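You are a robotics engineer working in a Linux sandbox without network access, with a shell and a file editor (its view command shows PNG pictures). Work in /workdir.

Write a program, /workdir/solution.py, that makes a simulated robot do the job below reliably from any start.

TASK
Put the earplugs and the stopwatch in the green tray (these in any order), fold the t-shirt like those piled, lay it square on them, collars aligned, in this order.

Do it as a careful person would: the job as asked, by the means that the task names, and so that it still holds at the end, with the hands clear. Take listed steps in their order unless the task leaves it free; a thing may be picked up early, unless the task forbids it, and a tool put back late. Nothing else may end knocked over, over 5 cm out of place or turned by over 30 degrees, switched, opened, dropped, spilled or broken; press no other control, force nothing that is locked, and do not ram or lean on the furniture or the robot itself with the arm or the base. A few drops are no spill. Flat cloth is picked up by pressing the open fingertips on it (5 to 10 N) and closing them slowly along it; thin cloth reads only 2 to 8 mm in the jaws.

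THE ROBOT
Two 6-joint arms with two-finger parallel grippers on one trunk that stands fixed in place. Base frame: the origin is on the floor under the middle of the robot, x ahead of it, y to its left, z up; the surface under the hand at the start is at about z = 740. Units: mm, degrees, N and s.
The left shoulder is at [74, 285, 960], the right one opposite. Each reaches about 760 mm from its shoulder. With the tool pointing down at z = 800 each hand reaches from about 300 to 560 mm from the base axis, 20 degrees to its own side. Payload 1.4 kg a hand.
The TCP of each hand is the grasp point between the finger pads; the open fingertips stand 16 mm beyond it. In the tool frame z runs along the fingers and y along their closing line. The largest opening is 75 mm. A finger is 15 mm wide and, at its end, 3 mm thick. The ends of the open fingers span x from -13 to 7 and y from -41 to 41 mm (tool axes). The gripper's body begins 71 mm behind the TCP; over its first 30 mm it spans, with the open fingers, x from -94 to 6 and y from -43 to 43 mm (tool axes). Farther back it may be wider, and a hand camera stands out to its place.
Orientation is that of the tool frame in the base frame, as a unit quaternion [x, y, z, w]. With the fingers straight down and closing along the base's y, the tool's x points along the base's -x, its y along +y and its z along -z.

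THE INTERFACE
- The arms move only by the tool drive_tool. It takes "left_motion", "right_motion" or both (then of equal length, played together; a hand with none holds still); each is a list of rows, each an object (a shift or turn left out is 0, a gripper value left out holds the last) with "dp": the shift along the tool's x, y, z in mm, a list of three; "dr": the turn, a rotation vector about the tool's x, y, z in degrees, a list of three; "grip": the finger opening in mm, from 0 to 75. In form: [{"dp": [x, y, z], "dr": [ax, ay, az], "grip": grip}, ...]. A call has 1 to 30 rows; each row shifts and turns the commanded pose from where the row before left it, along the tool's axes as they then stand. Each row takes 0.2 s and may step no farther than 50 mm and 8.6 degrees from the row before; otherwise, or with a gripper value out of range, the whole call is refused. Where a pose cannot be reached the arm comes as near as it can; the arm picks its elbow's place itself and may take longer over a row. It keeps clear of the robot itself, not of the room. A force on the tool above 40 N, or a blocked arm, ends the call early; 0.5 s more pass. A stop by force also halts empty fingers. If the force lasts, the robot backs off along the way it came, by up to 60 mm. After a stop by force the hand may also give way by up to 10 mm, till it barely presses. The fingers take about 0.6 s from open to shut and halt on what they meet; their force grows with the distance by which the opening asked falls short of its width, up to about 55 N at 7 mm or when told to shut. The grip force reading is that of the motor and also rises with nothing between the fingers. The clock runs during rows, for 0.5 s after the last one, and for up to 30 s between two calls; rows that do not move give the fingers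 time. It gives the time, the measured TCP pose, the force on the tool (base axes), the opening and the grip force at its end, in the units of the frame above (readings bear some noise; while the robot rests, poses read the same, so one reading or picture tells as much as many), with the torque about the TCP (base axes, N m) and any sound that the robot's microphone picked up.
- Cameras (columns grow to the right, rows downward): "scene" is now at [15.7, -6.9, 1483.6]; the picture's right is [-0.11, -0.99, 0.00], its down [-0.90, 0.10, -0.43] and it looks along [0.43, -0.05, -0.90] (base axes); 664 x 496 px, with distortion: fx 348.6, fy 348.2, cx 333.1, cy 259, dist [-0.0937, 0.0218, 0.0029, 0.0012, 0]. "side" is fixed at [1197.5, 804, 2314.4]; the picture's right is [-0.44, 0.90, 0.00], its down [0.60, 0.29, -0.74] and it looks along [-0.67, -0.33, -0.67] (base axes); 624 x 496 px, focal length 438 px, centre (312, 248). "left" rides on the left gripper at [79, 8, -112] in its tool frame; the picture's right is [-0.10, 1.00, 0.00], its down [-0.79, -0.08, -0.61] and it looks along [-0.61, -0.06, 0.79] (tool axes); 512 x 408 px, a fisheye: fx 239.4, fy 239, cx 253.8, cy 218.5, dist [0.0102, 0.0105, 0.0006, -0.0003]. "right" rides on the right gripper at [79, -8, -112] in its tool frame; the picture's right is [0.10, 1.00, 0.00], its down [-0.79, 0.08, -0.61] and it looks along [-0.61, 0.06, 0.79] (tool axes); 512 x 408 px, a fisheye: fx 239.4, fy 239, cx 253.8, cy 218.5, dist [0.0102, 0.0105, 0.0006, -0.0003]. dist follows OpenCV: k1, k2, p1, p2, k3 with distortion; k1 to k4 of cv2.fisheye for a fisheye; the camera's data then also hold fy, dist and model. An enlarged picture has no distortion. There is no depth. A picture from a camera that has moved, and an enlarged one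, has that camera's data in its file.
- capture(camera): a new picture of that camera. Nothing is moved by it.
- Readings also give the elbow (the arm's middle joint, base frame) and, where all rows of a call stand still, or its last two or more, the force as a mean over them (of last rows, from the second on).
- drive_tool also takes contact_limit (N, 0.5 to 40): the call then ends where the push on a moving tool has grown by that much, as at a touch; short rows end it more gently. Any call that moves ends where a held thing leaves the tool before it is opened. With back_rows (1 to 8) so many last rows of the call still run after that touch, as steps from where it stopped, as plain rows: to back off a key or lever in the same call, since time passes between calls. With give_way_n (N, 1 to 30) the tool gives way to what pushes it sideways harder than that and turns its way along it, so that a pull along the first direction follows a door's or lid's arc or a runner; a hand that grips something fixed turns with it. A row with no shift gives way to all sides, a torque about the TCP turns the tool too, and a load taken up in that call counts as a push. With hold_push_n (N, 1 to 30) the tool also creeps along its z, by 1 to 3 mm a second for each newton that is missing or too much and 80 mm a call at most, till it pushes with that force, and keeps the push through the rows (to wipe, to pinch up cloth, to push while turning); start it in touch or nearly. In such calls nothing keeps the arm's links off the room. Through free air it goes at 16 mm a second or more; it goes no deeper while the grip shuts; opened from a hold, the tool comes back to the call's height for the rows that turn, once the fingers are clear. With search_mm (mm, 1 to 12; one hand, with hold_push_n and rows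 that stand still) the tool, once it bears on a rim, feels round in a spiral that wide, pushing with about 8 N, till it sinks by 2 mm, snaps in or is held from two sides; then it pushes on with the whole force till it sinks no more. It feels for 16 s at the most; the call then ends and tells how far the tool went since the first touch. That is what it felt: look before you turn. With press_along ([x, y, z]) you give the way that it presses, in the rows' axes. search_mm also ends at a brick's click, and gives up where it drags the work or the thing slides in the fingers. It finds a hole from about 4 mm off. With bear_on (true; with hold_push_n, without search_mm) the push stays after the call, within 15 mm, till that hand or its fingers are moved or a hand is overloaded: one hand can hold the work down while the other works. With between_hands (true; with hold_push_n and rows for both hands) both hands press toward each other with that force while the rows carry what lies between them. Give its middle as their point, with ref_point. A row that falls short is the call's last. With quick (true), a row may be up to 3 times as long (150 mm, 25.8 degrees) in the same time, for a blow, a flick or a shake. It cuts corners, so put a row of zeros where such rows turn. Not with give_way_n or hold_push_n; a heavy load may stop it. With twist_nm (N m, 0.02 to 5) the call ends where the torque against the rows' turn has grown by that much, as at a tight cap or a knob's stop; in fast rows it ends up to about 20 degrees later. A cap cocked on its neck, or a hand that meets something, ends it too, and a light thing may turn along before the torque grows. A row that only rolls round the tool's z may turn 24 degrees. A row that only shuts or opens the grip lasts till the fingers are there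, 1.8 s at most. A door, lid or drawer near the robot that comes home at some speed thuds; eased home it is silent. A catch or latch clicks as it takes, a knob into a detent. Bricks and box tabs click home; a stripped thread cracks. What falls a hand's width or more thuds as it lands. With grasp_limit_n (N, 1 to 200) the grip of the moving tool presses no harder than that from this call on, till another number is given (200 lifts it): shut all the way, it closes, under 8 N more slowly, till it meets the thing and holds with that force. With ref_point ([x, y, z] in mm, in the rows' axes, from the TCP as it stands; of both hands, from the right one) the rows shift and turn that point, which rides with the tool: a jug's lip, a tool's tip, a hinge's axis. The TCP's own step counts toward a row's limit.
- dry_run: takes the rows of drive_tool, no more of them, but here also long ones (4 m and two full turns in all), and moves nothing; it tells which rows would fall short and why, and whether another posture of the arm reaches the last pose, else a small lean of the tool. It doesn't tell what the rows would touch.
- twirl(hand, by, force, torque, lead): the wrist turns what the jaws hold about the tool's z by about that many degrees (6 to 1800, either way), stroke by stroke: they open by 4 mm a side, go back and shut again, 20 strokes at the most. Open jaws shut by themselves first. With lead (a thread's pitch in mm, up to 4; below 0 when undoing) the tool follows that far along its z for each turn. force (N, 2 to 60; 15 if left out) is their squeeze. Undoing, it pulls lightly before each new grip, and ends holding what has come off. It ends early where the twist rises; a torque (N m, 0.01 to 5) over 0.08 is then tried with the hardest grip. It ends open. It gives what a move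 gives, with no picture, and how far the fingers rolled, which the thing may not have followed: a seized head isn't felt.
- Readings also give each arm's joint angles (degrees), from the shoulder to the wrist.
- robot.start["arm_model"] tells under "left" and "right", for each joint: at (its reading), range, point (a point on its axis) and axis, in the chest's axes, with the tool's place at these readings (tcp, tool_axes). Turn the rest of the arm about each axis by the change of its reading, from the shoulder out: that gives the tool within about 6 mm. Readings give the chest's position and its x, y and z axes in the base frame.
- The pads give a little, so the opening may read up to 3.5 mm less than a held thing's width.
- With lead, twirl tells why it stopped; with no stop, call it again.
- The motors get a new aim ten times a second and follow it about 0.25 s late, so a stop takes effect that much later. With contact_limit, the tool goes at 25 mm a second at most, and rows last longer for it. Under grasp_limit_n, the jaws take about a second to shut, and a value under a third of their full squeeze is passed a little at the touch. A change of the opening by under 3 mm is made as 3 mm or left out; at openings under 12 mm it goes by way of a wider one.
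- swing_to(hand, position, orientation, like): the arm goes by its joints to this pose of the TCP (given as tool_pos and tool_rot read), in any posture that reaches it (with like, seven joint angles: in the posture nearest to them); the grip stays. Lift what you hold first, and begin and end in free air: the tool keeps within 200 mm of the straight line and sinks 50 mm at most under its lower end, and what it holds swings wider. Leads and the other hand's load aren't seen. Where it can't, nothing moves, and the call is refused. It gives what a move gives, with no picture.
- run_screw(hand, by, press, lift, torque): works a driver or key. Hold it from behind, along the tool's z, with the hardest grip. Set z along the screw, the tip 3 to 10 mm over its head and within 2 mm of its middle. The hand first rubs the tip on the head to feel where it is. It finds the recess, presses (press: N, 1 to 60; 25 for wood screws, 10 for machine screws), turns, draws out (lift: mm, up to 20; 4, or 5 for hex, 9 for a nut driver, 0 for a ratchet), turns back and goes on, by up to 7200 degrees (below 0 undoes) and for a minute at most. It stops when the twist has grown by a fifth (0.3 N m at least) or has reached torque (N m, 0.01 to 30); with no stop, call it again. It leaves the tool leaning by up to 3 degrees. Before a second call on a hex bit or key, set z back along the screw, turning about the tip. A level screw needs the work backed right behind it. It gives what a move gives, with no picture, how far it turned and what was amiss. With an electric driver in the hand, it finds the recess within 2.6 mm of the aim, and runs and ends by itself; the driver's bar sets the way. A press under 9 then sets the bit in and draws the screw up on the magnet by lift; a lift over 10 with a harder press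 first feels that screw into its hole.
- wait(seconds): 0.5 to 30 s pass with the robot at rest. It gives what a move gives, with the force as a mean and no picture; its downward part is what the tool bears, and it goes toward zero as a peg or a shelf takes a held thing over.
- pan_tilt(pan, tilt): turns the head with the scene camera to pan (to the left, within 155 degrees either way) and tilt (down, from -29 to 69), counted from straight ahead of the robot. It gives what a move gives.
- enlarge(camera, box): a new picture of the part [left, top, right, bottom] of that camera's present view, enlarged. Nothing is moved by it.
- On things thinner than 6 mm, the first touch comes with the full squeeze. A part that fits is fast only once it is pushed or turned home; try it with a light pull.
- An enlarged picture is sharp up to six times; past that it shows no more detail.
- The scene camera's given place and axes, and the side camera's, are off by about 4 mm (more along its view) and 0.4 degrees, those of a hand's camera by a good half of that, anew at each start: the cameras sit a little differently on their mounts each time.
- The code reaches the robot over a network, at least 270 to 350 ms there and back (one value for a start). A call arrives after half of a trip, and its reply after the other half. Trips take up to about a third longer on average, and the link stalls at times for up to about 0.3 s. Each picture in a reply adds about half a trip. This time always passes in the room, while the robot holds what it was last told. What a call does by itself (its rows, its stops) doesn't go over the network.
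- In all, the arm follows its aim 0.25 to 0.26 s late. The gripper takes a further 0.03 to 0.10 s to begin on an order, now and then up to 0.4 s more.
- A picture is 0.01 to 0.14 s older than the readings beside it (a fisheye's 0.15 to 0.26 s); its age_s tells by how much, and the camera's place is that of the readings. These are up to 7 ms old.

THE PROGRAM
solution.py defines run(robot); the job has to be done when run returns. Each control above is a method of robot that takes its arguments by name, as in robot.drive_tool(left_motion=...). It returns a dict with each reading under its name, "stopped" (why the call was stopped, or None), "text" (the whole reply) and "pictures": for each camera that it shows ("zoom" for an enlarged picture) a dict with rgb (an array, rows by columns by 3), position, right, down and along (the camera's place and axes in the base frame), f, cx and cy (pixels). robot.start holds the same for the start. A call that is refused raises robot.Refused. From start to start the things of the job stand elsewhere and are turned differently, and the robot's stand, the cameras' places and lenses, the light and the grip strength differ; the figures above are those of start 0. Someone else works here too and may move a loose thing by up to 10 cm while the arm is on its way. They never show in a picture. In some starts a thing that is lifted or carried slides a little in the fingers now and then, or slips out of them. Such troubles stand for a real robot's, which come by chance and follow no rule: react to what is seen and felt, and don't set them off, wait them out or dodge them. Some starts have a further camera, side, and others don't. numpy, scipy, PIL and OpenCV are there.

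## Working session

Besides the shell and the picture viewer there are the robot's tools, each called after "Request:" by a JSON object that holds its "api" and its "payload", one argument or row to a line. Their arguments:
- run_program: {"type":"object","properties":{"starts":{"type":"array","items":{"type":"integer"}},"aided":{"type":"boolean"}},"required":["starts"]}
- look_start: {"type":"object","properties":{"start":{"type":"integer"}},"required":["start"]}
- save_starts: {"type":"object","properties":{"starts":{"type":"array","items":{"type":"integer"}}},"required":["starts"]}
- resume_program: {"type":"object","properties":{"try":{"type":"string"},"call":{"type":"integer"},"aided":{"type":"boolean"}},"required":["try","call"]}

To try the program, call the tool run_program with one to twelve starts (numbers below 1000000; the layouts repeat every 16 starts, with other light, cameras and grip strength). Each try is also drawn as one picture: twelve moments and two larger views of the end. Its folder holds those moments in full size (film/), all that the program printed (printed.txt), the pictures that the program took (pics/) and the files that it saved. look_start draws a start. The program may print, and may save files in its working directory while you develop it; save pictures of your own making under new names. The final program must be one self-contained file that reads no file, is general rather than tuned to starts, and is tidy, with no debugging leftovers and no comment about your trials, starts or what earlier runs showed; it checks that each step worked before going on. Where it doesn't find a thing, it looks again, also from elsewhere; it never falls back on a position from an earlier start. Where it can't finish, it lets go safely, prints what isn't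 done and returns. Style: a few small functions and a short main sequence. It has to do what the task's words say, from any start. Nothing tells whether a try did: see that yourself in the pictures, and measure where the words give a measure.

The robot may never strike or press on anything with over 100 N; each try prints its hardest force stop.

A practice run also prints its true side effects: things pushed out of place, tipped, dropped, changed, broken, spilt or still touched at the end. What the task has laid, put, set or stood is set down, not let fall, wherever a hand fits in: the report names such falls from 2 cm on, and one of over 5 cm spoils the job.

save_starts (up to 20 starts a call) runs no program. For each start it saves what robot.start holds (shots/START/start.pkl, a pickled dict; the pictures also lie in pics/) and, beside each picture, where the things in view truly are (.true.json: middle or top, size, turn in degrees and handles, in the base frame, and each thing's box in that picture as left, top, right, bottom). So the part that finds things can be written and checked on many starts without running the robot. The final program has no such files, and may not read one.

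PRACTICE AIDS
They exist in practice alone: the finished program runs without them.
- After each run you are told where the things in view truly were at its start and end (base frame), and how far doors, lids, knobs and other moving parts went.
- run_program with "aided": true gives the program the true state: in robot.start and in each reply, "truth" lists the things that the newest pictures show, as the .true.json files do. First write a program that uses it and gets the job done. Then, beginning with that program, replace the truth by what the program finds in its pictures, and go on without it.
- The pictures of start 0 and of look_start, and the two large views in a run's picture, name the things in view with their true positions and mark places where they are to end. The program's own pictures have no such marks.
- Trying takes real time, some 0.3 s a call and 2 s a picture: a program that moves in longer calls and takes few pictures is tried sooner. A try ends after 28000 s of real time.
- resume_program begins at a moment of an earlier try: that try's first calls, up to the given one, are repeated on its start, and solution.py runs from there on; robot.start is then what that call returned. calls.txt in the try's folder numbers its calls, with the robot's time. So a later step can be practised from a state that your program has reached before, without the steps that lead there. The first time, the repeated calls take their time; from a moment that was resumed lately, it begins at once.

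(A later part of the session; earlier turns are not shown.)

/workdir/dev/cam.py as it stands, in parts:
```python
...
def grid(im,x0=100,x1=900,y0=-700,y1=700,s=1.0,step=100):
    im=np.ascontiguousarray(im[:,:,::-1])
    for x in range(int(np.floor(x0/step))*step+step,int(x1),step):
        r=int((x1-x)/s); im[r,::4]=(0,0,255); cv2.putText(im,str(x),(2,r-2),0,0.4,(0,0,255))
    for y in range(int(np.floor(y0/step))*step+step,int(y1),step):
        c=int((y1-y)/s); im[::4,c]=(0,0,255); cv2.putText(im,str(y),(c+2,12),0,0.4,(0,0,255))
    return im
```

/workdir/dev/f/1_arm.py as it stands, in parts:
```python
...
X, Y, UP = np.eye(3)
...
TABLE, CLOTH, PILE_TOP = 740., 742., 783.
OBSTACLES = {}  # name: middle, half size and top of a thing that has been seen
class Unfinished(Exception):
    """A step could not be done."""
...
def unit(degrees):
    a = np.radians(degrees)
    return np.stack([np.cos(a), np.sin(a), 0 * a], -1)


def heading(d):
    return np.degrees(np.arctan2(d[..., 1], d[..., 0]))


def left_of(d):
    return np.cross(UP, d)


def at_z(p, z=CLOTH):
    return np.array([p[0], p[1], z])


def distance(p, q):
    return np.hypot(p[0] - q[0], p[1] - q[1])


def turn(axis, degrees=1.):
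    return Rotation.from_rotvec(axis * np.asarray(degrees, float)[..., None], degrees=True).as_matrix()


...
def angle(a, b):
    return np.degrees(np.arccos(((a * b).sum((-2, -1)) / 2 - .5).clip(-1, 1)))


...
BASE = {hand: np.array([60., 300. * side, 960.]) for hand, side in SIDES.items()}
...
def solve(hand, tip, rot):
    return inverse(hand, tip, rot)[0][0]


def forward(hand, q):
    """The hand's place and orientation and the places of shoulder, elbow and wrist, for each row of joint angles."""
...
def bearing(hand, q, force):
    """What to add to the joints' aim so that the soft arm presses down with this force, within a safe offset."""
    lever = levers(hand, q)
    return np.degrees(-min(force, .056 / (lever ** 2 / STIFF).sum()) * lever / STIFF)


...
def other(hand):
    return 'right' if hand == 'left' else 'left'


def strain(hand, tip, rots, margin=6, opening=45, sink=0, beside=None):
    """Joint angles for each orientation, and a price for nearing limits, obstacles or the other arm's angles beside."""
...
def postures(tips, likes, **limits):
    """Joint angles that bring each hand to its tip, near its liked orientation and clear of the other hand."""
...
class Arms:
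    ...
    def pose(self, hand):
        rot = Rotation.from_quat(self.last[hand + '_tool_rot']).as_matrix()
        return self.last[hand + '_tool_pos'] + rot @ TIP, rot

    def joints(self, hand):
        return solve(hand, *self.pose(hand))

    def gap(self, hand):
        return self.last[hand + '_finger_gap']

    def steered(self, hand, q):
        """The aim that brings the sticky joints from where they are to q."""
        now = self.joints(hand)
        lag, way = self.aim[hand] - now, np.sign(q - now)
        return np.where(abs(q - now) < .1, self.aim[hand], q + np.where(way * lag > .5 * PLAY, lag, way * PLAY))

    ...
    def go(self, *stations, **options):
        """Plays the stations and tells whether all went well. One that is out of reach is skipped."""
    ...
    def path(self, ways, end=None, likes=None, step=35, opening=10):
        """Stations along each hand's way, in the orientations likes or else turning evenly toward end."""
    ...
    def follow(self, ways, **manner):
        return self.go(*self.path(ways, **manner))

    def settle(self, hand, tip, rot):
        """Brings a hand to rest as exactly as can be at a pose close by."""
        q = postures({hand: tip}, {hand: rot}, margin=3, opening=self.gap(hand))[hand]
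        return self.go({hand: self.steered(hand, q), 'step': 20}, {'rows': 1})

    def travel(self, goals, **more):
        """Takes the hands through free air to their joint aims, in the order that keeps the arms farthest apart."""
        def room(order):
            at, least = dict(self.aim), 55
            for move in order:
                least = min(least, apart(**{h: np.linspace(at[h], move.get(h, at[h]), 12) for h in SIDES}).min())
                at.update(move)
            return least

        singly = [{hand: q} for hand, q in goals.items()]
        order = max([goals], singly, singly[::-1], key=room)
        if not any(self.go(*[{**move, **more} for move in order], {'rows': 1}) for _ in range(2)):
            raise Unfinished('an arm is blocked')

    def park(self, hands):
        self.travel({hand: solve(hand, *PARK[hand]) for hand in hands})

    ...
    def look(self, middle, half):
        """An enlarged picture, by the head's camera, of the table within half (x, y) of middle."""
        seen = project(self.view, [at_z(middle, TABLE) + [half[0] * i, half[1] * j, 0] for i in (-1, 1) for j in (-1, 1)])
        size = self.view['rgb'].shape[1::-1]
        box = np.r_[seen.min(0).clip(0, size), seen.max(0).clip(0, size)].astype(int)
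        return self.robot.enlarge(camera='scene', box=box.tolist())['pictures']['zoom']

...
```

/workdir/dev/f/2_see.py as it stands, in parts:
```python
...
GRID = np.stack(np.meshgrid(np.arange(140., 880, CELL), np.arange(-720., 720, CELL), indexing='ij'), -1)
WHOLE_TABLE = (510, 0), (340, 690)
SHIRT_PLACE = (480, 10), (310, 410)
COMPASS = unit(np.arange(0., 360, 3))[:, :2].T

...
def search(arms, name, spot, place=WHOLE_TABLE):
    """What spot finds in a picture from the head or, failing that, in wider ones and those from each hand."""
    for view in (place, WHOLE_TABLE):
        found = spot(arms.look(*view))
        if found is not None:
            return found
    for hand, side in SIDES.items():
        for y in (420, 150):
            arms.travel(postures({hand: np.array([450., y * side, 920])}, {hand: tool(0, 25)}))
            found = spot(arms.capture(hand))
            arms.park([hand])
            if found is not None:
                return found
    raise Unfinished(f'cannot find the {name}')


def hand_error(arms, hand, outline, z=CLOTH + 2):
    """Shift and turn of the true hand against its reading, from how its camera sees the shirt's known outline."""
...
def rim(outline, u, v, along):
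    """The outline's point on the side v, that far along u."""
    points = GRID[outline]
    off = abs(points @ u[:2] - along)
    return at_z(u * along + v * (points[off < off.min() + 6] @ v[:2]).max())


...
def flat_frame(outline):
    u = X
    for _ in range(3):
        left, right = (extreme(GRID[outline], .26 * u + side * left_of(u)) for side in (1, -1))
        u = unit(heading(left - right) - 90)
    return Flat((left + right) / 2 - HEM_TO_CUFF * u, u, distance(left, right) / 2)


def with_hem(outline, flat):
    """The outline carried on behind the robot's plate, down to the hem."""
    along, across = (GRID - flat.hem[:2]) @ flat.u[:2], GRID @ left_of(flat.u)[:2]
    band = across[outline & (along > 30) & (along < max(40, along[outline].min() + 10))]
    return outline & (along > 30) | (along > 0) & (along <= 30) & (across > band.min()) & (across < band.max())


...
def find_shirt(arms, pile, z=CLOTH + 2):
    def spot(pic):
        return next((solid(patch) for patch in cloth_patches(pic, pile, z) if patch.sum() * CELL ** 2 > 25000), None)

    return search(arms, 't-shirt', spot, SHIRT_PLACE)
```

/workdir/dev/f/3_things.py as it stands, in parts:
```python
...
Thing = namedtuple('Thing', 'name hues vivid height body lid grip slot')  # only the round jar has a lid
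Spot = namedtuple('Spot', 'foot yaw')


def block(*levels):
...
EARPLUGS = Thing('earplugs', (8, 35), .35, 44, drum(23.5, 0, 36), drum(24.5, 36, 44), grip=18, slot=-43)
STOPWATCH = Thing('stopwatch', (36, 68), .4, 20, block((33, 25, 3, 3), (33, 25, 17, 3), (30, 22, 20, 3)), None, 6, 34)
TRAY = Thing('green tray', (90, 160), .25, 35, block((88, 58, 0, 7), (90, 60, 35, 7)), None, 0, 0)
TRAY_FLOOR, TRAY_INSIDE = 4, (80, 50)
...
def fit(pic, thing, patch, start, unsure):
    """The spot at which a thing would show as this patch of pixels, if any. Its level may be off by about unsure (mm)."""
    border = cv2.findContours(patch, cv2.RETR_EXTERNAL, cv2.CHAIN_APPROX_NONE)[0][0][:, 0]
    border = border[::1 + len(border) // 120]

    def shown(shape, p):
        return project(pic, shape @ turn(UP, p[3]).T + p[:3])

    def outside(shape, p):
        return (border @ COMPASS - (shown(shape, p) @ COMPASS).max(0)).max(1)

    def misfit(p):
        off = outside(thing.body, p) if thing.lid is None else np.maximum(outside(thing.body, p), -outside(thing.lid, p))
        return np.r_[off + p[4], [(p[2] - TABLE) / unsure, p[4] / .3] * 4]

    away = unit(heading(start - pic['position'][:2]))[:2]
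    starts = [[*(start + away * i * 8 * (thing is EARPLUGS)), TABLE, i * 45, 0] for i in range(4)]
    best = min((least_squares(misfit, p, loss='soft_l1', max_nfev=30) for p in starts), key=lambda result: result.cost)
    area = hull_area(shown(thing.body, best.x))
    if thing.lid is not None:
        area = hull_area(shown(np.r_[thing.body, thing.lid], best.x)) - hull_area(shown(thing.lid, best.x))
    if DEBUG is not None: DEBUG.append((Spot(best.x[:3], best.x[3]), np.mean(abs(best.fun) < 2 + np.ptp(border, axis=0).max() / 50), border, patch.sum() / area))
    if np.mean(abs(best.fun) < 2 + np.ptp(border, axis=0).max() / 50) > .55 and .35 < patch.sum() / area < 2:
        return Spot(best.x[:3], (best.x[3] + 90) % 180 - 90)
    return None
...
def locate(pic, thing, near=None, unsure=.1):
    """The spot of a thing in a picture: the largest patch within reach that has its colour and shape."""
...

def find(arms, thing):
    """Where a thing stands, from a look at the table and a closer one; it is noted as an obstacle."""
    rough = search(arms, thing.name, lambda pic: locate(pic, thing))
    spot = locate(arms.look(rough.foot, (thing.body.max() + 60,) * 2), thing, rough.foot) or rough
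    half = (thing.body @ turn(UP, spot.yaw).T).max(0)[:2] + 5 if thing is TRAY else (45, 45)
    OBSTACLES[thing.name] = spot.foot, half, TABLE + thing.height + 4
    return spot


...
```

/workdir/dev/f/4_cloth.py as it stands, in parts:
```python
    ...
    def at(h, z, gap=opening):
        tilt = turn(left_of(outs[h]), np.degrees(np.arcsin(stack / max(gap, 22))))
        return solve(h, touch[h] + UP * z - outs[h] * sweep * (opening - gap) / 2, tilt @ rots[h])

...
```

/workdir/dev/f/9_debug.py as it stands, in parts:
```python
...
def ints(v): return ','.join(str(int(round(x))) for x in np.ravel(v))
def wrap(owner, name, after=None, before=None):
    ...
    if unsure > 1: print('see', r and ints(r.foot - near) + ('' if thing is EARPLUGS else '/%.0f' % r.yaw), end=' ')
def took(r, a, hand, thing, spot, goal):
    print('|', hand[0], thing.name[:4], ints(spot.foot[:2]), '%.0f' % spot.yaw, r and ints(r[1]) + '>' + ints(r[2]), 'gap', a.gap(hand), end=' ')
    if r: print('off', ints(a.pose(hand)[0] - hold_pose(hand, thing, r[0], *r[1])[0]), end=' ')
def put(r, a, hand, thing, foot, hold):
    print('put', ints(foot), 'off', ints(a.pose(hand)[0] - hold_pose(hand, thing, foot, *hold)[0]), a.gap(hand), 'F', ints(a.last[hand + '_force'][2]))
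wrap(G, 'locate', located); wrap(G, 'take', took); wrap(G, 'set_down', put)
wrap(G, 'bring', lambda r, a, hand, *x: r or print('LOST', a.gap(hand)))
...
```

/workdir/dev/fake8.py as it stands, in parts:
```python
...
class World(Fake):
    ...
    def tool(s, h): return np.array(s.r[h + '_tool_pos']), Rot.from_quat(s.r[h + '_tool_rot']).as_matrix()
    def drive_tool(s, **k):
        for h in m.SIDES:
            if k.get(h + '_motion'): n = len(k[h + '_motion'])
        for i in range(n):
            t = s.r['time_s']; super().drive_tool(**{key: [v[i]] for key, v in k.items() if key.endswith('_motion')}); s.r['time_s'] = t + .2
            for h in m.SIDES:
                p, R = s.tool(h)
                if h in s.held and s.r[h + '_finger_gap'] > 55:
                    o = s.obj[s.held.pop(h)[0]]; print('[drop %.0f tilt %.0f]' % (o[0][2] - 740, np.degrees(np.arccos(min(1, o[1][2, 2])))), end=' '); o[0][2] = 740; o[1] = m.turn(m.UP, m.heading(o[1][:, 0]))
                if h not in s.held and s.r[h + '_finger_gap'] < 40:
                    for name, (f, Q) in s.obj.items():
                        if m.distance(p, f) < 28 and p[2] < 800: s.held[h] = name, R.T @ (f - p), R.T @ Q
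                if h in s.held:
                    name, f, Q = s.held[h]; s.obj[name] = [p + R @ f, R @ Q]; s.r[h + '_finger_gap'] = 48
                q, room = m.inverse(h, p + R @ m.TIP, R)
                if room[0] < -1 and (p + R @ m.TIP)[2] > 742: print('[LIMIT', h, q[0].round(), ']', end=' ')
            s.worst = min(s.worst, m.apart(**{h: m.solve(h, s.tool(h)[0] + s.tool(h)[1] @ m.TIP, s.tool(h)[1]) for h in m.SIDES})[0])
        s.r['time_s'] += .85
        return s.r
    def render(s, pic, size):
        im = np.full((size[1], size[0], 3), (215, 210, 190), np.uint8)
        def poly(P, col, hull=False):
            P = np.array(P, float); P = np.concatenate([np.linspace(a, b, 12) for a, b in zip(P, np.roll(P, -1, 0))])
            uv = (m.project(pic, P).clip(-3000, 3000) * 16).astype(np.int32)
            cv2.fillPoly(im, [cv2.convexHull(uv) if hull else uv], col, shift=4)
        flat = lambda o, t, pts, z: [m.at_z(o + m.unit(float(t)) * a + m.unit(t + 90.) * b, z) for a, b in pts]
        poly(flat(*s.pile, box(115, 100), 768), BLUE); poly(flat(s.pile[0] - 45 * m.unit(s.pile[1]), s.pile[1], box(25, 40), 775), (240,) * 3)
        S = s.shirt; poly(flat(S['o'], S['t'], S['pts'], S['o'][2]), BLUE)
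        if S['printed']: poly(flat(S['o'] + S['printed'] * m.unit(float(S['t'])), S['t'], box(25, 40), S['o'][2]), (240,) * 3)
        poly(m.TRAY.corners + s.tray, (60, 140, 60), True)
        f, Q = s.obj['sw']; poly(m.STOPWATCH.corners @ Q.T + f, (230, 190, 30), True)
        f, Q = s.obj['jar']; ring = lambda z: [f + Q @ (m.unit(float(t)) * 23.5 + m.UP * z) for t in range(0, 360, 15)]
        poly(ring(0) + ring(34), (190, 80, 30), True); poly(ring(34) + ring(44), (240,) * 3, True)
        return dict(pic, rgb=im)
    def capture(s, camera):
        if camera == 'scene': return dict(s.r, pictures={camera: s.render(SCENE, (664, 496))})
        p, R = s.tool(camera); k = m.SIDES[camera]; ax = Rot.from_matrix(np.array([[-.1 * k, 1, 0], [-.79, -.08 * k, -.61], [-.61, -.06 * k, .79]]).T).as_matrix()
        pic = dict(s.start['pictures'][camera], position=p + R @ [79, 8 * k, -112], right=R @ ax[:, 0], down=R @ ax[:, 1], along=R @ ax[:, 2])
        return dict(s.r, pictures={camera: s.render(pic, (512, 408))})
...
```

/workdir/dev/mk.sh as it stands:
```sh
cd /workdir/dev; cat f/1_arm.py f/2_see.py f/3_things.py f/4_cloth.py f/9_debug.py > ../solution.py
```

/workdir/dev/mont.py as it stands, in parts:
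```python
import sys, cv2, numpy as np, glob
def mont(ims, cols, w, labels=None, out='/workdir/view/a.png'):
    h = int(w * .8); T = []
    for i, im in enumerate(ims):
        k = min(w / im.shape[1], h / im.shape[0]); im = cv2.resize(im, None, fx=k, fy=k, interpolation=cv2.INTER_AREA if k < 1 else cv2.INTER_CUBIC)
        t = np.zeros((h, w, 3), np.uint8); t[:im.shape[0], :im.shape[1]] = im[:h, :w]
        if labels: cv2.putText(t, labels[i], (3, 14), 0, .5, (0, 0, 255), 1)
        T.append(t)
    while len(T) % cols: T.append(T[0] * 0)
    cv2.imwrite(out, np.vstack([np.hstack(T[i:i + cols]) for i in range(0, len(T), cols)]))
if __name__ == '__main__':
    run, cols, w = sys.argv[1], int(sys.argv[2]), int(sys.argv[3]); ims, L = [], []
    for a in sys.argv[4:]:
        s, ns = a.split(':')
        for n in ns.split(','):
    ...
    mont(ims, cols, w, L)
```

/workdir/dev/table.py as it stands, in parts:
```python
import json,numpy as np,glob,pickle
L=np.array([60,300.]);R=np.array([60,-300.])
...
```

View /workdir/view/a.png

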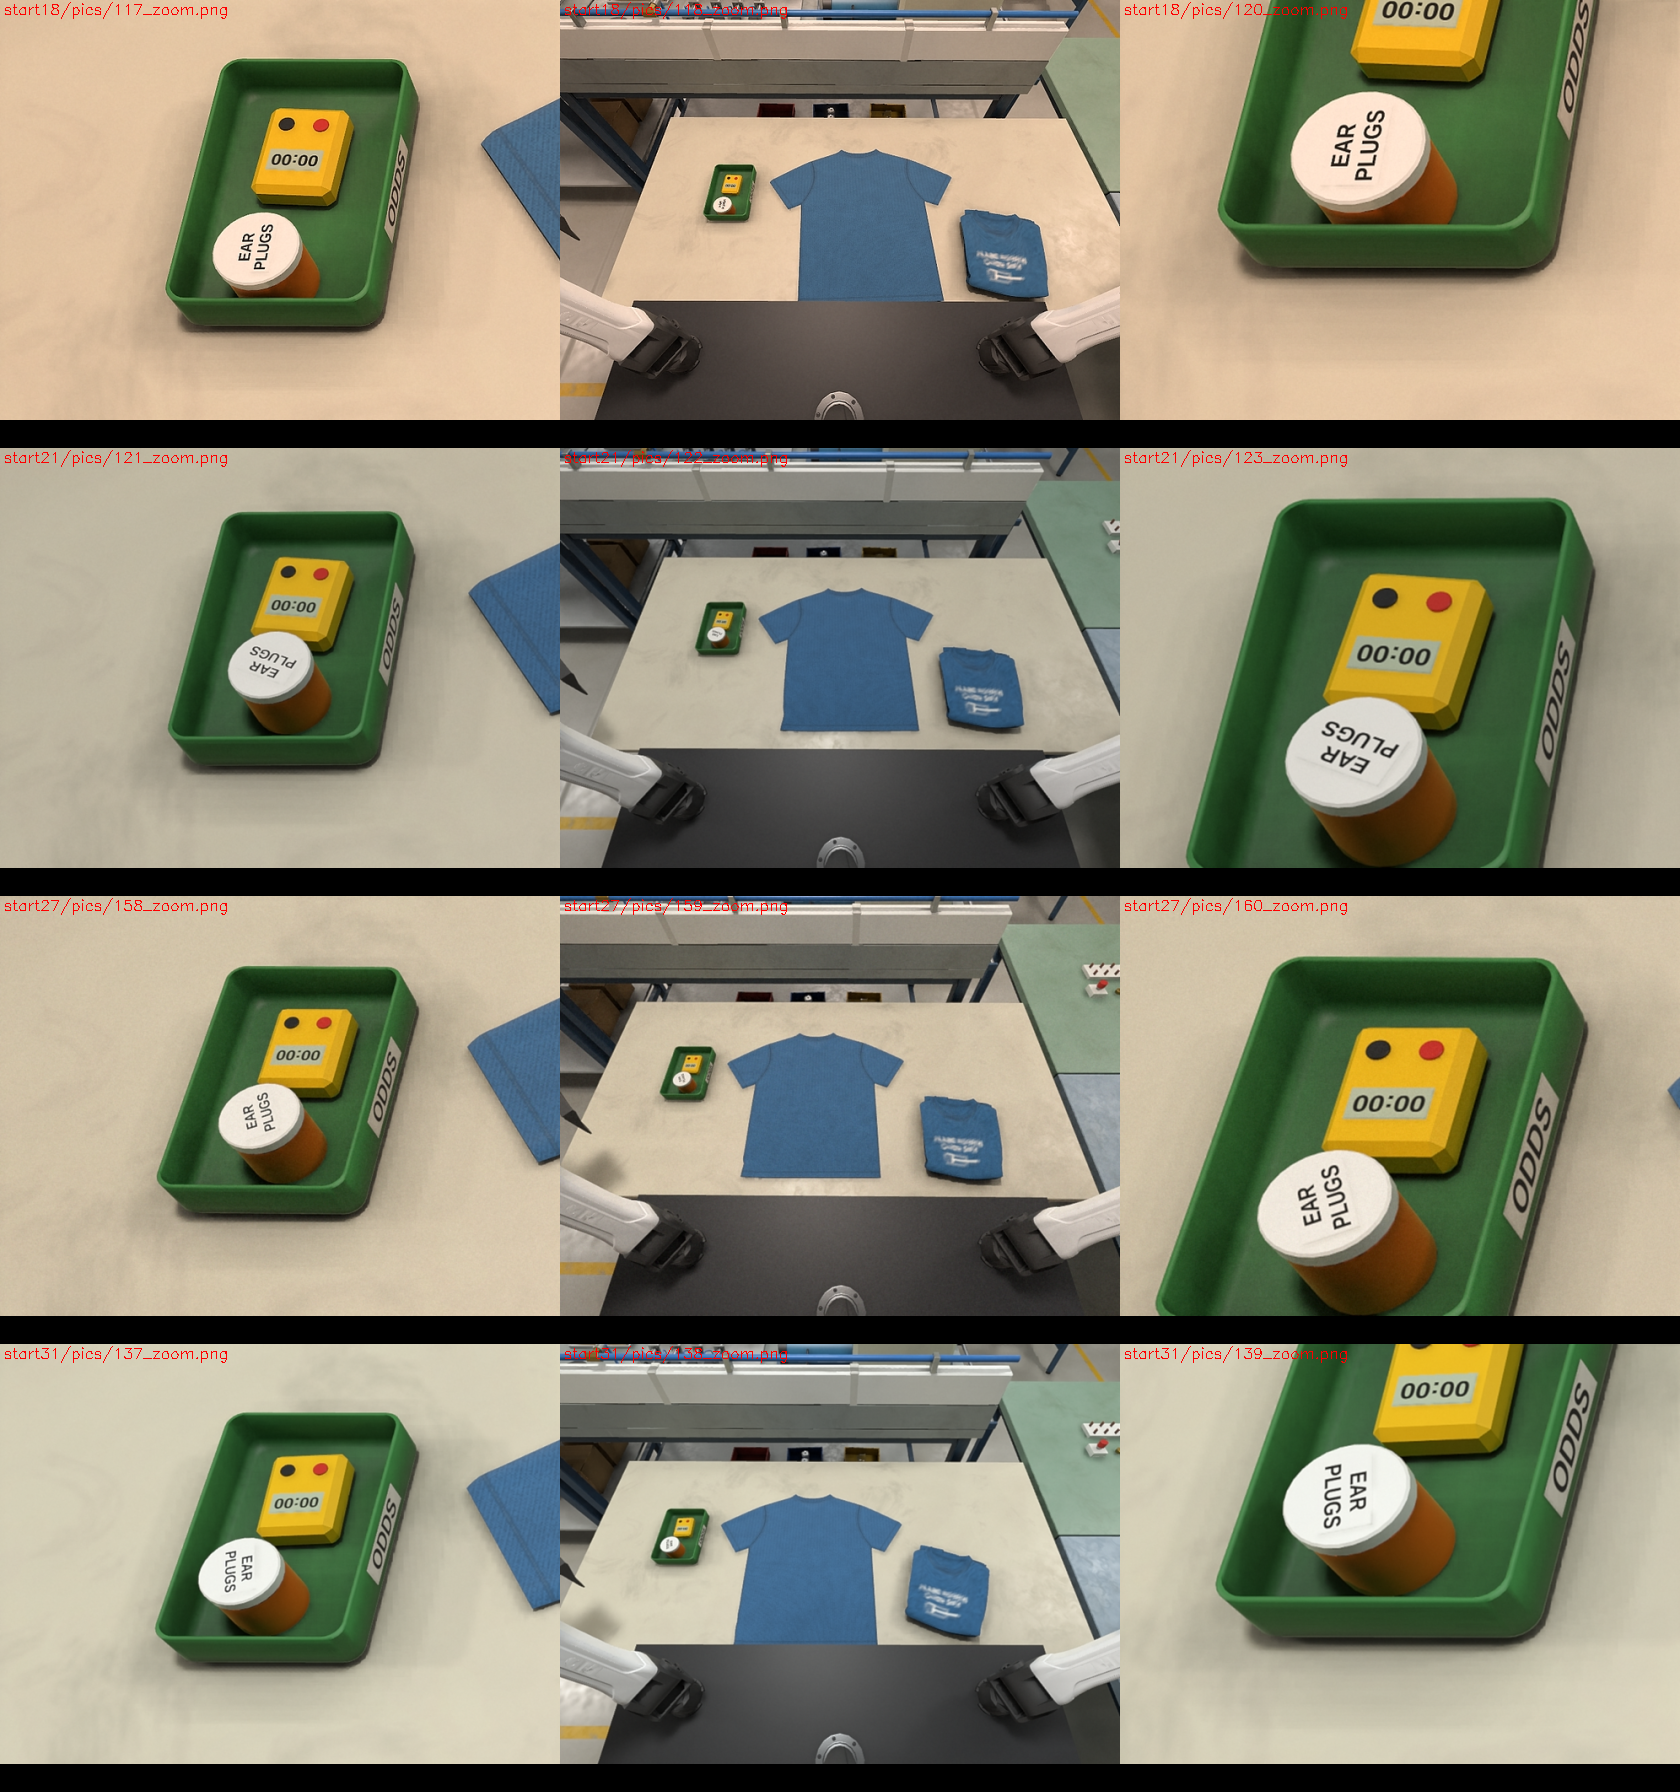

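```bash
cd /workdir/dev; python ov.py 020 TRAY 4 470 16:53 18:54,108 21:56,111 26:56 28:53 29:54 31:55,127 27:58,149
```

```text
0.4776017665863037
```

View /workdir/view/a.png

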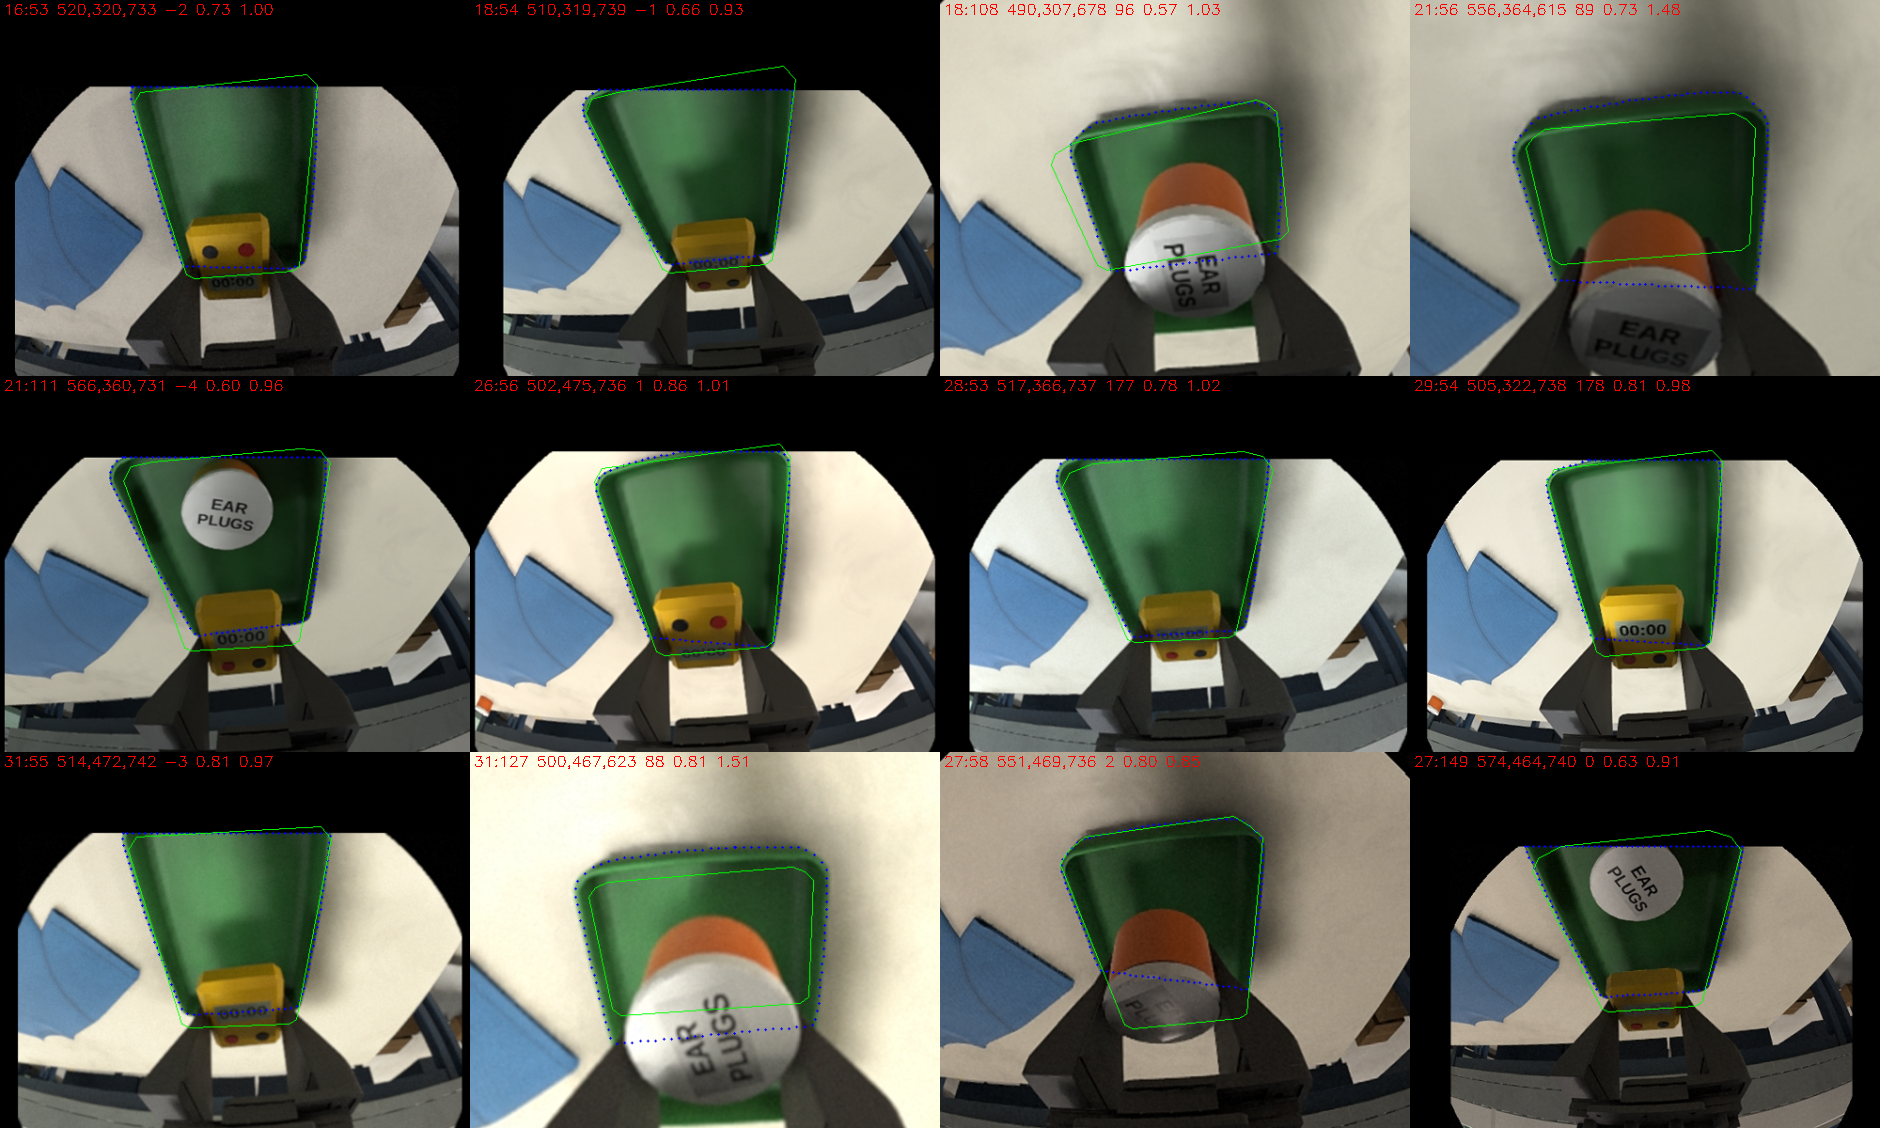

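```bash
cd /workdir/dev; python - <<'E'
p='f/3_things.py'; s=open(p).read()
a=s.index("def find(")
new='''def find(arms, thing, place=WHOLE_TABLE):
    """Where a thing stands, from a look at the table and a closer one; it is noted as an obstacle."""
    rough = search(arms, thing.name, lambda pic: locate(pic, thing), place)
    spot = locate(arms.look(rough.foot, (thing.body.max() + 60,) * 2), thing, rough.foot) or rough
    half = (thing.body @ turn(UP, spot.yaw).T).max(0)[:2] + 5 if thing is TRAY else (45, 45)
    OBSTACLES[thing.name] = spot.foot, half, TABLE + thing.height + 4
    return spot


def hold_pose(hand, thing, foot, twist, lean):
    """The pose in which a hand takes a thing, twisted from the arm's heading. A flat hand takes it higher and deeper."""
    yaw = heading(foot - BASE[hand]) + twist
    deep = np.sign(lean) * np.interp(abs(lean), (0, 44), (0, 8))
    high = np.minimum(thing.grip + np.interp(abs(lean), (0, 44, 60), (0, 5, 24)), thing.height - 4)
    return foot + unit(yaw) * deep[..., None] + UP * high[..., None], tool(yaw, lean)


def choose_holds(hand, thing, spot, goal, like):
    """The hold for taking a thing and one for setting it down level at goal."""
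    twists, leans = np.arange(-112., 113, 4), np.arange(-20., 61, 2)
    twist, lean = (grid.ravel() for grid in np.meshgrid(twists, leans, indexing='ij'))

    def prices(at, any_way, like):
        tips, rots = hold_pose(hand, thing, at_z(at.foot, TABLE), twist, lean)
        q, price = strain(hand, tips, rots, margin=3, opening=75)
        askew = abs((heading(at.foot - BASE[hand]) + twist - at.yaw + 90) % 180 - 90) * (not any_way)
        price += np.minimum(askew * (1 + askew / 8), 200 + 20 * (90 - askew)) + np.maximum(45 - q[:, 2], 0)
        return (price + .15 * angle(rots, like) + .05 * abs(twist)).reshape(len(twists), -1)

    here, there = prices(spot, thing is EARPLUGS, like), prices(goal, False, tool(goal.yaw))
    total = here[:, :, None] + there.min(0) + (leans[:, None] - leans) ** 2 / 6
    i, j, k = np.unravel_index(total.argmin(), total.shape)
    return Hold(spot.foot, twists[i], leans[j]), Hold(goal.foot, twists[there[:, k].argmin()], leans[k])


def take(arms, hand, thing, spot, goal):
    """Closes in on a thing under the hand's own camera and grips it. Gives the two holds and the foot's place in the hand."""
    close, rot = False, tool(heading(spot.foot - BASE[hand]), 10)
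    for _ in range(7):
        first, last = choose_holds(hand, thing, spot, goal, rot)
        tip, rot = hold_pose(hand, thing, *first)
        now = arms.pose(hand)
        off = distance(tip, now[0]) + angle(rot, now[1])
        if close and off < 20:
            arms.settle(hand, (tip + at_z(tip, now[0][2])) / 2, rot)
            arms.settle(hand, tip, rot, tries=3)
            if np.linalg.norm(arms.pose(hand)[0] - tip) < 12:
                arms.go({hand: arms.aim[hand], 'grip': 0, 'rows': 6}, grasp_limit_n=30)
            tip, rot = arms.pose(hand)
            return (first, last, (spot.foot - tip) @ rot * [1, 0, 1]) if 35 < arms.gap(hand) < 72 else None
        if close and off >= 50:
            arms.follow({hand: [now[0] + UP * 50]}, opening=75)
        close = off < 50
        if close:
            arms.settle(hand, at_z(tip, spot.foot[2] + thing.height + 18), rot, step=16)
        else:
            arms.travel(postures({hand: at_z(tip, TABLE + 90)}, {hand: rot}, opening=75), grip=75)
        spot = locate(arms.capture(hand), thing, spot.foot, unsure=5)
        if spot is None:
            break
    return None


def held_pose(hand, hold, grip):
    rot = tool(heading(hold.foot - BASE[hand]) + hold.twist, hold.lean)
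    return hold.foot - rot @ grip, rot


def bring(arms, hand, first, last, grip):
    """Swings the held thing low over the table, and over what is in its way. Tells whether it is still held."""
    ends = [(heading(h.foot - BASE[hand]), distance(h.foot, BASE[hand]), h.twist, h.lean) for h in (first, last)]
    poses = []
    for way, far, twist, lean in np.linspace(*ends, int(distance(first.foot, last.foot) / 40) + 2):
        p = BASE[hand] + unit(way) * far
        under = [top for middle, half, top in OBSTACLES.values() if (abs(p - middle)[:2] < np.add(half, 75)).all()]
        poses.append(held_pose(hand, Hold(at_z(p, max([TABLE + 14, *under]) + 18), twist, lean), grip))
    tips, rots = zip(*poses)
    arms.go(*arms.path({hand: tips}, likes={hand: rots}, step=30, opening=50), {'rows': 1})
    return arms.gap(hand) > 35


def set_down(arms, hand, hold, grip):
    """Lowers the held thing till it bears lightly on what is under it. Tells whether it got all the way down."""
    tip, rot = held_pose(hand, hold, grip)
    arms.settle(hand, at_z(tip, arms.pose(hand)[0][2]), rot)
    arms.settle(hand, tip + UP * 18, rot, step=10)
    q = solve(hand, tip - UP * 8, rot)
    arms.go({hand: arms.steered(hand, q) + bearing(hand, q, 1.5), 'step': 6}, {'rows': 2})
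    return arms.pose(hand)[0][2] < tip[2] + 17


def withdraw(arms, hand):
    """Opens the fingers a little where they are, lifts them clear and parks the hand."""
    arms.go({hand: arms.joints(hand), 'grip': np.clip(arms.gap(hand) + 16, 64, 75), 'rows': 4}, grasp_limit_n=200)
    tip = arms.pose(hand)[0]
    arms.follow({hand: [tip + UP * 25, at_z(tip, max(tip[2] + 60, TABLE + 115))]}, step=20, opening=64)
    arms.park([hand])


def move(arms, hand, thing, spot, goal, outline):
    """Takes a thing and sets it down at goal. If it lands on something else in the tray, it is put back."""
    first, last, grip = take(arms, hand, thing, spot, goal) or [None] * 3
    if first and bring(arms, hand, first, last, grip):
        if hand == 'right':
            set_down(arms, hand, last, grip)
        elif not set_down(arms, hand, last._replace(foot=last.foot - hand_error(arms, hand, outline)[:3]), grip):
            if bring(arms, hand, last, first, grip):
                set_down(arms, hand, first, grip)
    withdraw(arms, hand)


def stow(arms, thing, pile):
    """Gets a thing into the tray. If only the right hand reaches it, that hand first sets it down beside the shirt."""
    place = WHOLE_TABLE
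    for tries_left in range(8, -1, -1):
        tray, spot = find(arms, TRAY), find(arms, thing, place)
        del OBSTACLES[thing.name]
        if (abs((spot.foot - tray.foot) @ turn(UP, tray.yaw))[:2] < TRAY_INSIDE).all():
            return
        if not tries_left:
            raise Unfinished(f'cannot get the {thing.name} into the tray')
        outline = find_shirt(arms, pile)
        flat = flat_frame(outline)
        if distance(spot.foot, BASE['left']) < max(560, distance(spot.foot, BASE['right'])):
            hand, goal = 'left', Spot(tray.foot + unit(tray.yaw) * thing.slot + UP * TRAY_FLOOR, tray.yaw)
        else:
            beside = at_z(rim(outline, flat.u, left_of(flat.u), flat.hem @ flat.u + 82) + left_of(flat.u) * 50, TABLE)
            hand, goal = 'right', Spot(beside, heading(beside - BASE['right']))
        move(arms, hand, thing, spot, goal, with_hem(outline, flat))
        place = goal.foot, (130, 130)


def stow_things(arms, pile):
    """Takes the nearer and taller thing first, so that it isn't in the way of the other."""
    order = sorted((EARPLUGS, STOPWATCH), key=lambda thing: distance(find(arms, thing).foot, BASE['right']) - 3 * thing.height)
    for thing in order:
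        stow(arms, thing, pile)

'''
s=s[:a]+new
s=s.replace("Spot = namedtuple('Spot', 'foot yaw')\n","Spot = namedtuple('Spot', 'foot yaw')\nHold = namedtuple('Hold', 'foot twist lean')\n")
s=s.replace("> .55 and .35 < patch.sum() / area < 2","> .6 and .3 < patch.sum() / area < 1.5")
open(p,'w').write(s)

p='f/1_arm.py'; s=open(p).read()
a=s.index("    def settle("); b=s.index("    def travel(")
s=s[:a]+'''    def settle(self, hand, tip, rot, step=8, tries=1):
        """Brings a hand to rest as exactly as can be at a pose close by."""
        q = postures({hand: tip}, {hand: rot}, margin=2, opening=self.gap(hand))[hand]
        for _ in range(tries):
            if not self.go({hand: self.steered(hand, q), 'step': step}, {'rows': 1}) or np.linalg.norm(self.pose(hand)[0] - tip) < 4.5:
                break

'''+s[b:]
open(p,'w').write(s)

p='f/2_see.py'; s=open(p).read()
s=s.replace("WHOLE_TABLE = (510, 0), (340, 690)\n","WHOLE_TABLE = (510, 0), (340, 690)\nHALVES = ((510, 280), (340, 400)), ((510, -280), (340, 400))\n")
s=s.replace("for view in (place, WHOLE_TABLE):","for view in (place, WHOLE_TABLE, *HALVES):")
open(p,'w').write(s)

p='f/9_debug.py'; s=open(p).read()
a=s.index("def took("); b=s.index("wrap(G, 'locate'")
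s=s[:a]+'''def took(r, a, hand, thing, spot, goal):
    print('|', hand[0], thing.name[:4], ints(spot.foot[:2]), r and ints(r[0][1:]) + '>' + ints(r[1][1:]), 'gap', a.gap(hand), end=' ')
    if r: print('off', ints((a.pose(hand)[0] - hold_pose(hand, thing, *r[0])[0]) @ turn(UP, heading(r[0].foot - BASE[hand]))), end=' ')
def put(r, a, hand, hold, grip):
    print('put', ints(hold.foot), 'off', ints(a.pose(hand)[0] - held_pose(hand, hold, grip)[0]), 'F', ints(a.last[hand + '_force'][2]))
'''+s[b:]
open(p,'w').write(s)
E
sh mk.sh; python fake8.py 10 13 15 | cut -c1-230
```

```text
== 10
Error camera=camera)['pictures'][camera]
           ~~~~~~~~~~~~~~~~~~^^^^^^^^^^^^^^^
  File "/workdir/dev/fake8.py", line 57, in capture
    if camera == 'scene': return dict(s.r, pictures={camera: s.render(SCENE, (664, 496))})
                                                             ~~~~~~~~^^^^^^^^^^^^^^^^^^^
  File "/workdir/dev/fake8.py", line 51, in render
    poly(m.TRAY.corners + s.tray, (60, 140, 60), True)
         ^^^^^^^^^^^^^^
AttributeError: 'Thing' object has no attribute 'corners'


T 0 cpu 0 apart 99 {'jar': array([ 254., -692.,    0.]), 'sw': array([  13., -904.,    0.])}

== 13
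Error camera=camera)['pictures'][camera]
           ~~~~~~~~~~~~~~~~~~^^^^^^^^^^^^^^^
  File "/workdir/dev/fake8.py", line 57, in capture
    if camera == 'scene': return dict(s.r, pictures={camera: s.render(SCENE, (664, 496))})
                                                             ~~~~~~~~^^^^^^^^^^^^^^^^^^^
  File "/workdir/dev/fake8.py", line 51, in render
    poly(m.TRAY.corners + s.tray, (60, 140, 60), True)
         ^^^^^^^^^^^^^^
AttributeError: 'Thing' object has no attribute 'corners'


T 0 cpu 0 apart 99 {'jar': array([ 267., -691.,    0.]), 'sw': array([  45., -788.,    0.])}

== 15
Error camera=camera)['pictures'][camera]
           ~~~~~~~~~~~~~~~~~~^^^^^^^^^^^^^^^
  File "/workdir/dev/fake8.py", line 57, in capture
    if camera == 'scene': return dict(s.r, pictures={camera: s.render(SCENE, (664, 496))})
                                                             ~~~~~~~~^^^^^^^^^^^^^^^^^^^
  File "/workdir/dev/fake8.py", line 51, in render
    poly(m.TRAY.corners + s.tray, (60, 140, 60), True)
         ^^^^^^^^^^^^^^
AttributeError: 'Thing' object has no attribute 'corners'


T 0 cpu 0 apart 99 {'jar': array([ 184., -818.,    0.]), 'sw': array([ -41., -959.,    0.])}
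```

```bash
cd /workdir/dev; cat fake.py | head -40; sed -i 's/\.corners/.body/g; s/ring(0) + ring(34)/ring(0) + ring(36)/; s/ring(34) + ring(44)/ring(36) + ring(44)/' fake8.py; python - <<'E'
s=open('fake8.py').read()
s=s.replace("""            t = s.r['time_s']; super().drive_tool(""","""            if not hasattr(s, 'cmd'): s.cmd = {key: v for key, v in s.r.items() if '_tool_' in key}
            act = {h: m.solve(h, s.tool(h)[0] + s.tool(h)[1] @ m.TIP, s.tool(h)[1]) for h in m.SIDES}; s.r.update(s.cmd)
            t = s.r['time_s']; super().drive_tool(""")
s=s.replace("""s.r['time_s'] = t + .2
""","""s.r['time_s'] = t + .2
            s.cmd = {key: v for key, v in s.r.items() if '_tool_' in key}
            for h in m.SIDES:
                q = m.solve(h, s.tool(h)[0] + s.tool(h)[1] @ m.TIP, s.tool(h)[1]); p, R, _ = m.forward(h, act[h].clip(q - m.PLAY, q + m.PLAY))
                s.r[h + '_tool_pos'] = list(p[0] - R[0] @ m.TIP); s.r[h + '_tool_rot'] = list(Rot.from_matrix(R[0]).as_quat())
""")
open('fake8.py','w').write(s)
E
python fake8.py 10 13 15 | cut -c1-230
```

```text
"""Kinematic stand-in for the robot, to catch crashes before a real try."""
import sys,pickle,json,numpy as np,importlib.util
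from scipy.spatial.transform import Rotation as Rot
class Fake:
    class Refused(Exception): pass
    def __init__(s,i):
        s.start=pickle.load(open(f'/workdir/shots/{i}/start.pkl','rb'))
        s.start['truth']=sum([json.load(open(f'/workdir/shots/{i}/pics/000_{c}.true.json'))['things'] for c in s.start['pictures']],[])
        s.r=dict(s.start); s.r['text']=''
    def drive_tool(s,**k):
        s.r=dict(s.r)
        for h in ('left','right'):
            rows=k.get(h+'_motion')
            if not rows: continue
            assert len(rows)<=30
            p=np.array(s.r[h+'_tool_pos']);R=Rot.from_quat(s.r[h+'_tool_rot'])
            for r in rows:
                dp=r.get('dp',[0,0,0]);dr=r.get('dr',[0,0,0])
                assert np.linalg.norm(dp)<=50 and (np.linalg.norm(dr)<=8.6 or (abs(dr[0])+abs(dr[1])<1e-6 and abs(dr[2])<=24)),r
                p=p+R.apply(dp);R=R*Rot.from_rotvec(dr,degrees=True)
                if 'grip' in r: assert 0<=r['grip']<=75; s.r[h+'_finger_gap']=max(r['grip'],4)
            s.r[h+'_tool_pos']=p.tolist();s.r[h+'_tool_rot']=R.as_quat().tolist(); n=len(rows)
        s.r['time_s']+=.85+.2*n
        return s.r
    def swing_to(s,hand,position,orientation,like=None):
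        s.r=dict(s.r); s.r[hand+'_tool_pos']=position; s.r[hand+'_tool_rot']=orientation; return s.r
    def pan_tilt(s,**k): return s.r
    def wait(s,**k): return s.r
    def dry_run(s,**k): return s.r
    def capture(s,camera): return dict(s.r,pictures=s.start['pictures'])
    def enlarge(s,camera,box): return dict(s.r,pictures={'zoom':s.start['pictures'][camera]})
if __name__=='__main__':
    sp=importlib.util.spec_from_file_location('sol','/workdir/solution.py');m=importlib.util.module_from_spec(sp);sp.loader.exec_module(m)
    for i in sys.argv[1:]:
        print('==',i); f=Fake(int(i)); m.run(f); print('T',f.r['time_s'])

== 10
pile 306,-283,-1,199 see -1,-1,1/48 see 0,1,-1/49 | r stop 518,-434 64,44>0,44 gap 48 off 0,-1,0 put 256,304,740 off -3,-9,-21 F 0
[drop -21 tilt 2] see 0,-1,1/72 see 0,0,0/73 | l stop 253,294 76,14>-20,14 gap 48 off 0,0,0 put 542,469,740 off -4,-2,-14 F -1
[drop -14 tilt 1] see 0,0,-1 see 0,0,0 | r earp 760,-222 0,58>0,58 gap 48 off 0,-1,0 put 256,304,740 off -2,-8,-22 F 0
[drop -21 tilt 2] see 0,0,0 see 0,0,-1 | l earp 253,294 0,-2>-24,-2 gap 48 off 0,0,0 put 467,471,740 off -1,0,-12 F -1
[drop -11 tilt 0] sleeve 4 sleeve 4 strip 205 collar 4 4 
packet 414,49,-180,231,210 _round 4 
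packet 335,89,-13,232,211 pile 306,-283,-1,199  4 4 
packet 304,-287,0,228,203 
T 292 cpu 36 apart 44 {'jar': array([-40.,   1.,   0.]), 'sw': array([34., -2.,  0.])}

== 13
pile 331,-453,-1,199 see 0,1,1/86 see 0,0,0/86 | r stop 550,-468 -72,30>0,30 gap 48 off 0,0,0 put 256,155,740 off -3,-7,-15 F -1
[drop -15 tilt 2] see 0,0,0/63 see 0,1,1/63 | l stop 253,149 -80,22>-4,22 gap 48 off 0,0,0 put 542,319,741 off -6,1,-14 F 0
[drop -14 tilt 1] see 1,0,-1 see 0,0,0 | r earp 772,-371 0,58>0,58 gap 48 off 0,0,0 put 256,155,740 off -3,-7,-19 F -1
[drop -18 tilt 2] see 0,0,0 see 0,0,0 | l earp 252,146 0,-2>-4,-2 gap 48 off 0,0,0 put 466,321,740 off -1,0,-12 F 0
[drop -11 tilt 0] sleeve 4 sleeve 4 strip 205 collar 4 4 
packet 414,-101,-180,231,210 _round 4 
packet 335,-61,-11,232,211 pile 331,-453,-1,199  4 4 
packet 329,-459,-2,227,198 
T 292 cpu 43 apart 45 {'jar': array([-40.,   1.,   0.]), 'sw': array([32., -0.,  0.])}

== 15
pile 339,-285,-17,200 see -1,0,1/-19 see 0,0,-1/-19 | r stop 464,-489 8,44>0,44 gap 48 off 0,0,0 put 256,304,740 off -3,-9,-21 F -1
[drop -21 tilt 2] see 0,-1,1/71 see 0,0,-1/70 | l stop 253,295 72,14>-20,14 gap 48 off 0,0,0 put 543,469,740 off -4,-2,-14 F 0
[drop -14 tilt 1] see 1,0,-1 see 0,0,0 | r earp 689,-348 0,44>0,44 gap 48 off 0,0,0 put 256,304,740 off -3,-9,-21 F -1
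[drop -20 tilt 2] see 0,0,-1 see 0,0,1 | l earp 253,293 0,-2>-24,-2 gap 48 off 0,0,0 put 467,471,740 off -1,0,-12 F 0
[drop -12 tilt 0] sleeve 4 sleeve 4 strip 205 collar 4 4 
packet 414,49,-180,231,210 _round 4 
packet 335,89,-13,232,211 pile 339,-285,-17,200  4 4 
packet 337,-287,-16,226,206 
T 291 cpu 41 apart 44 {'jar': array([-40.,   1.,   0.]), 'sw': array([34., -2.,  0.])}
```

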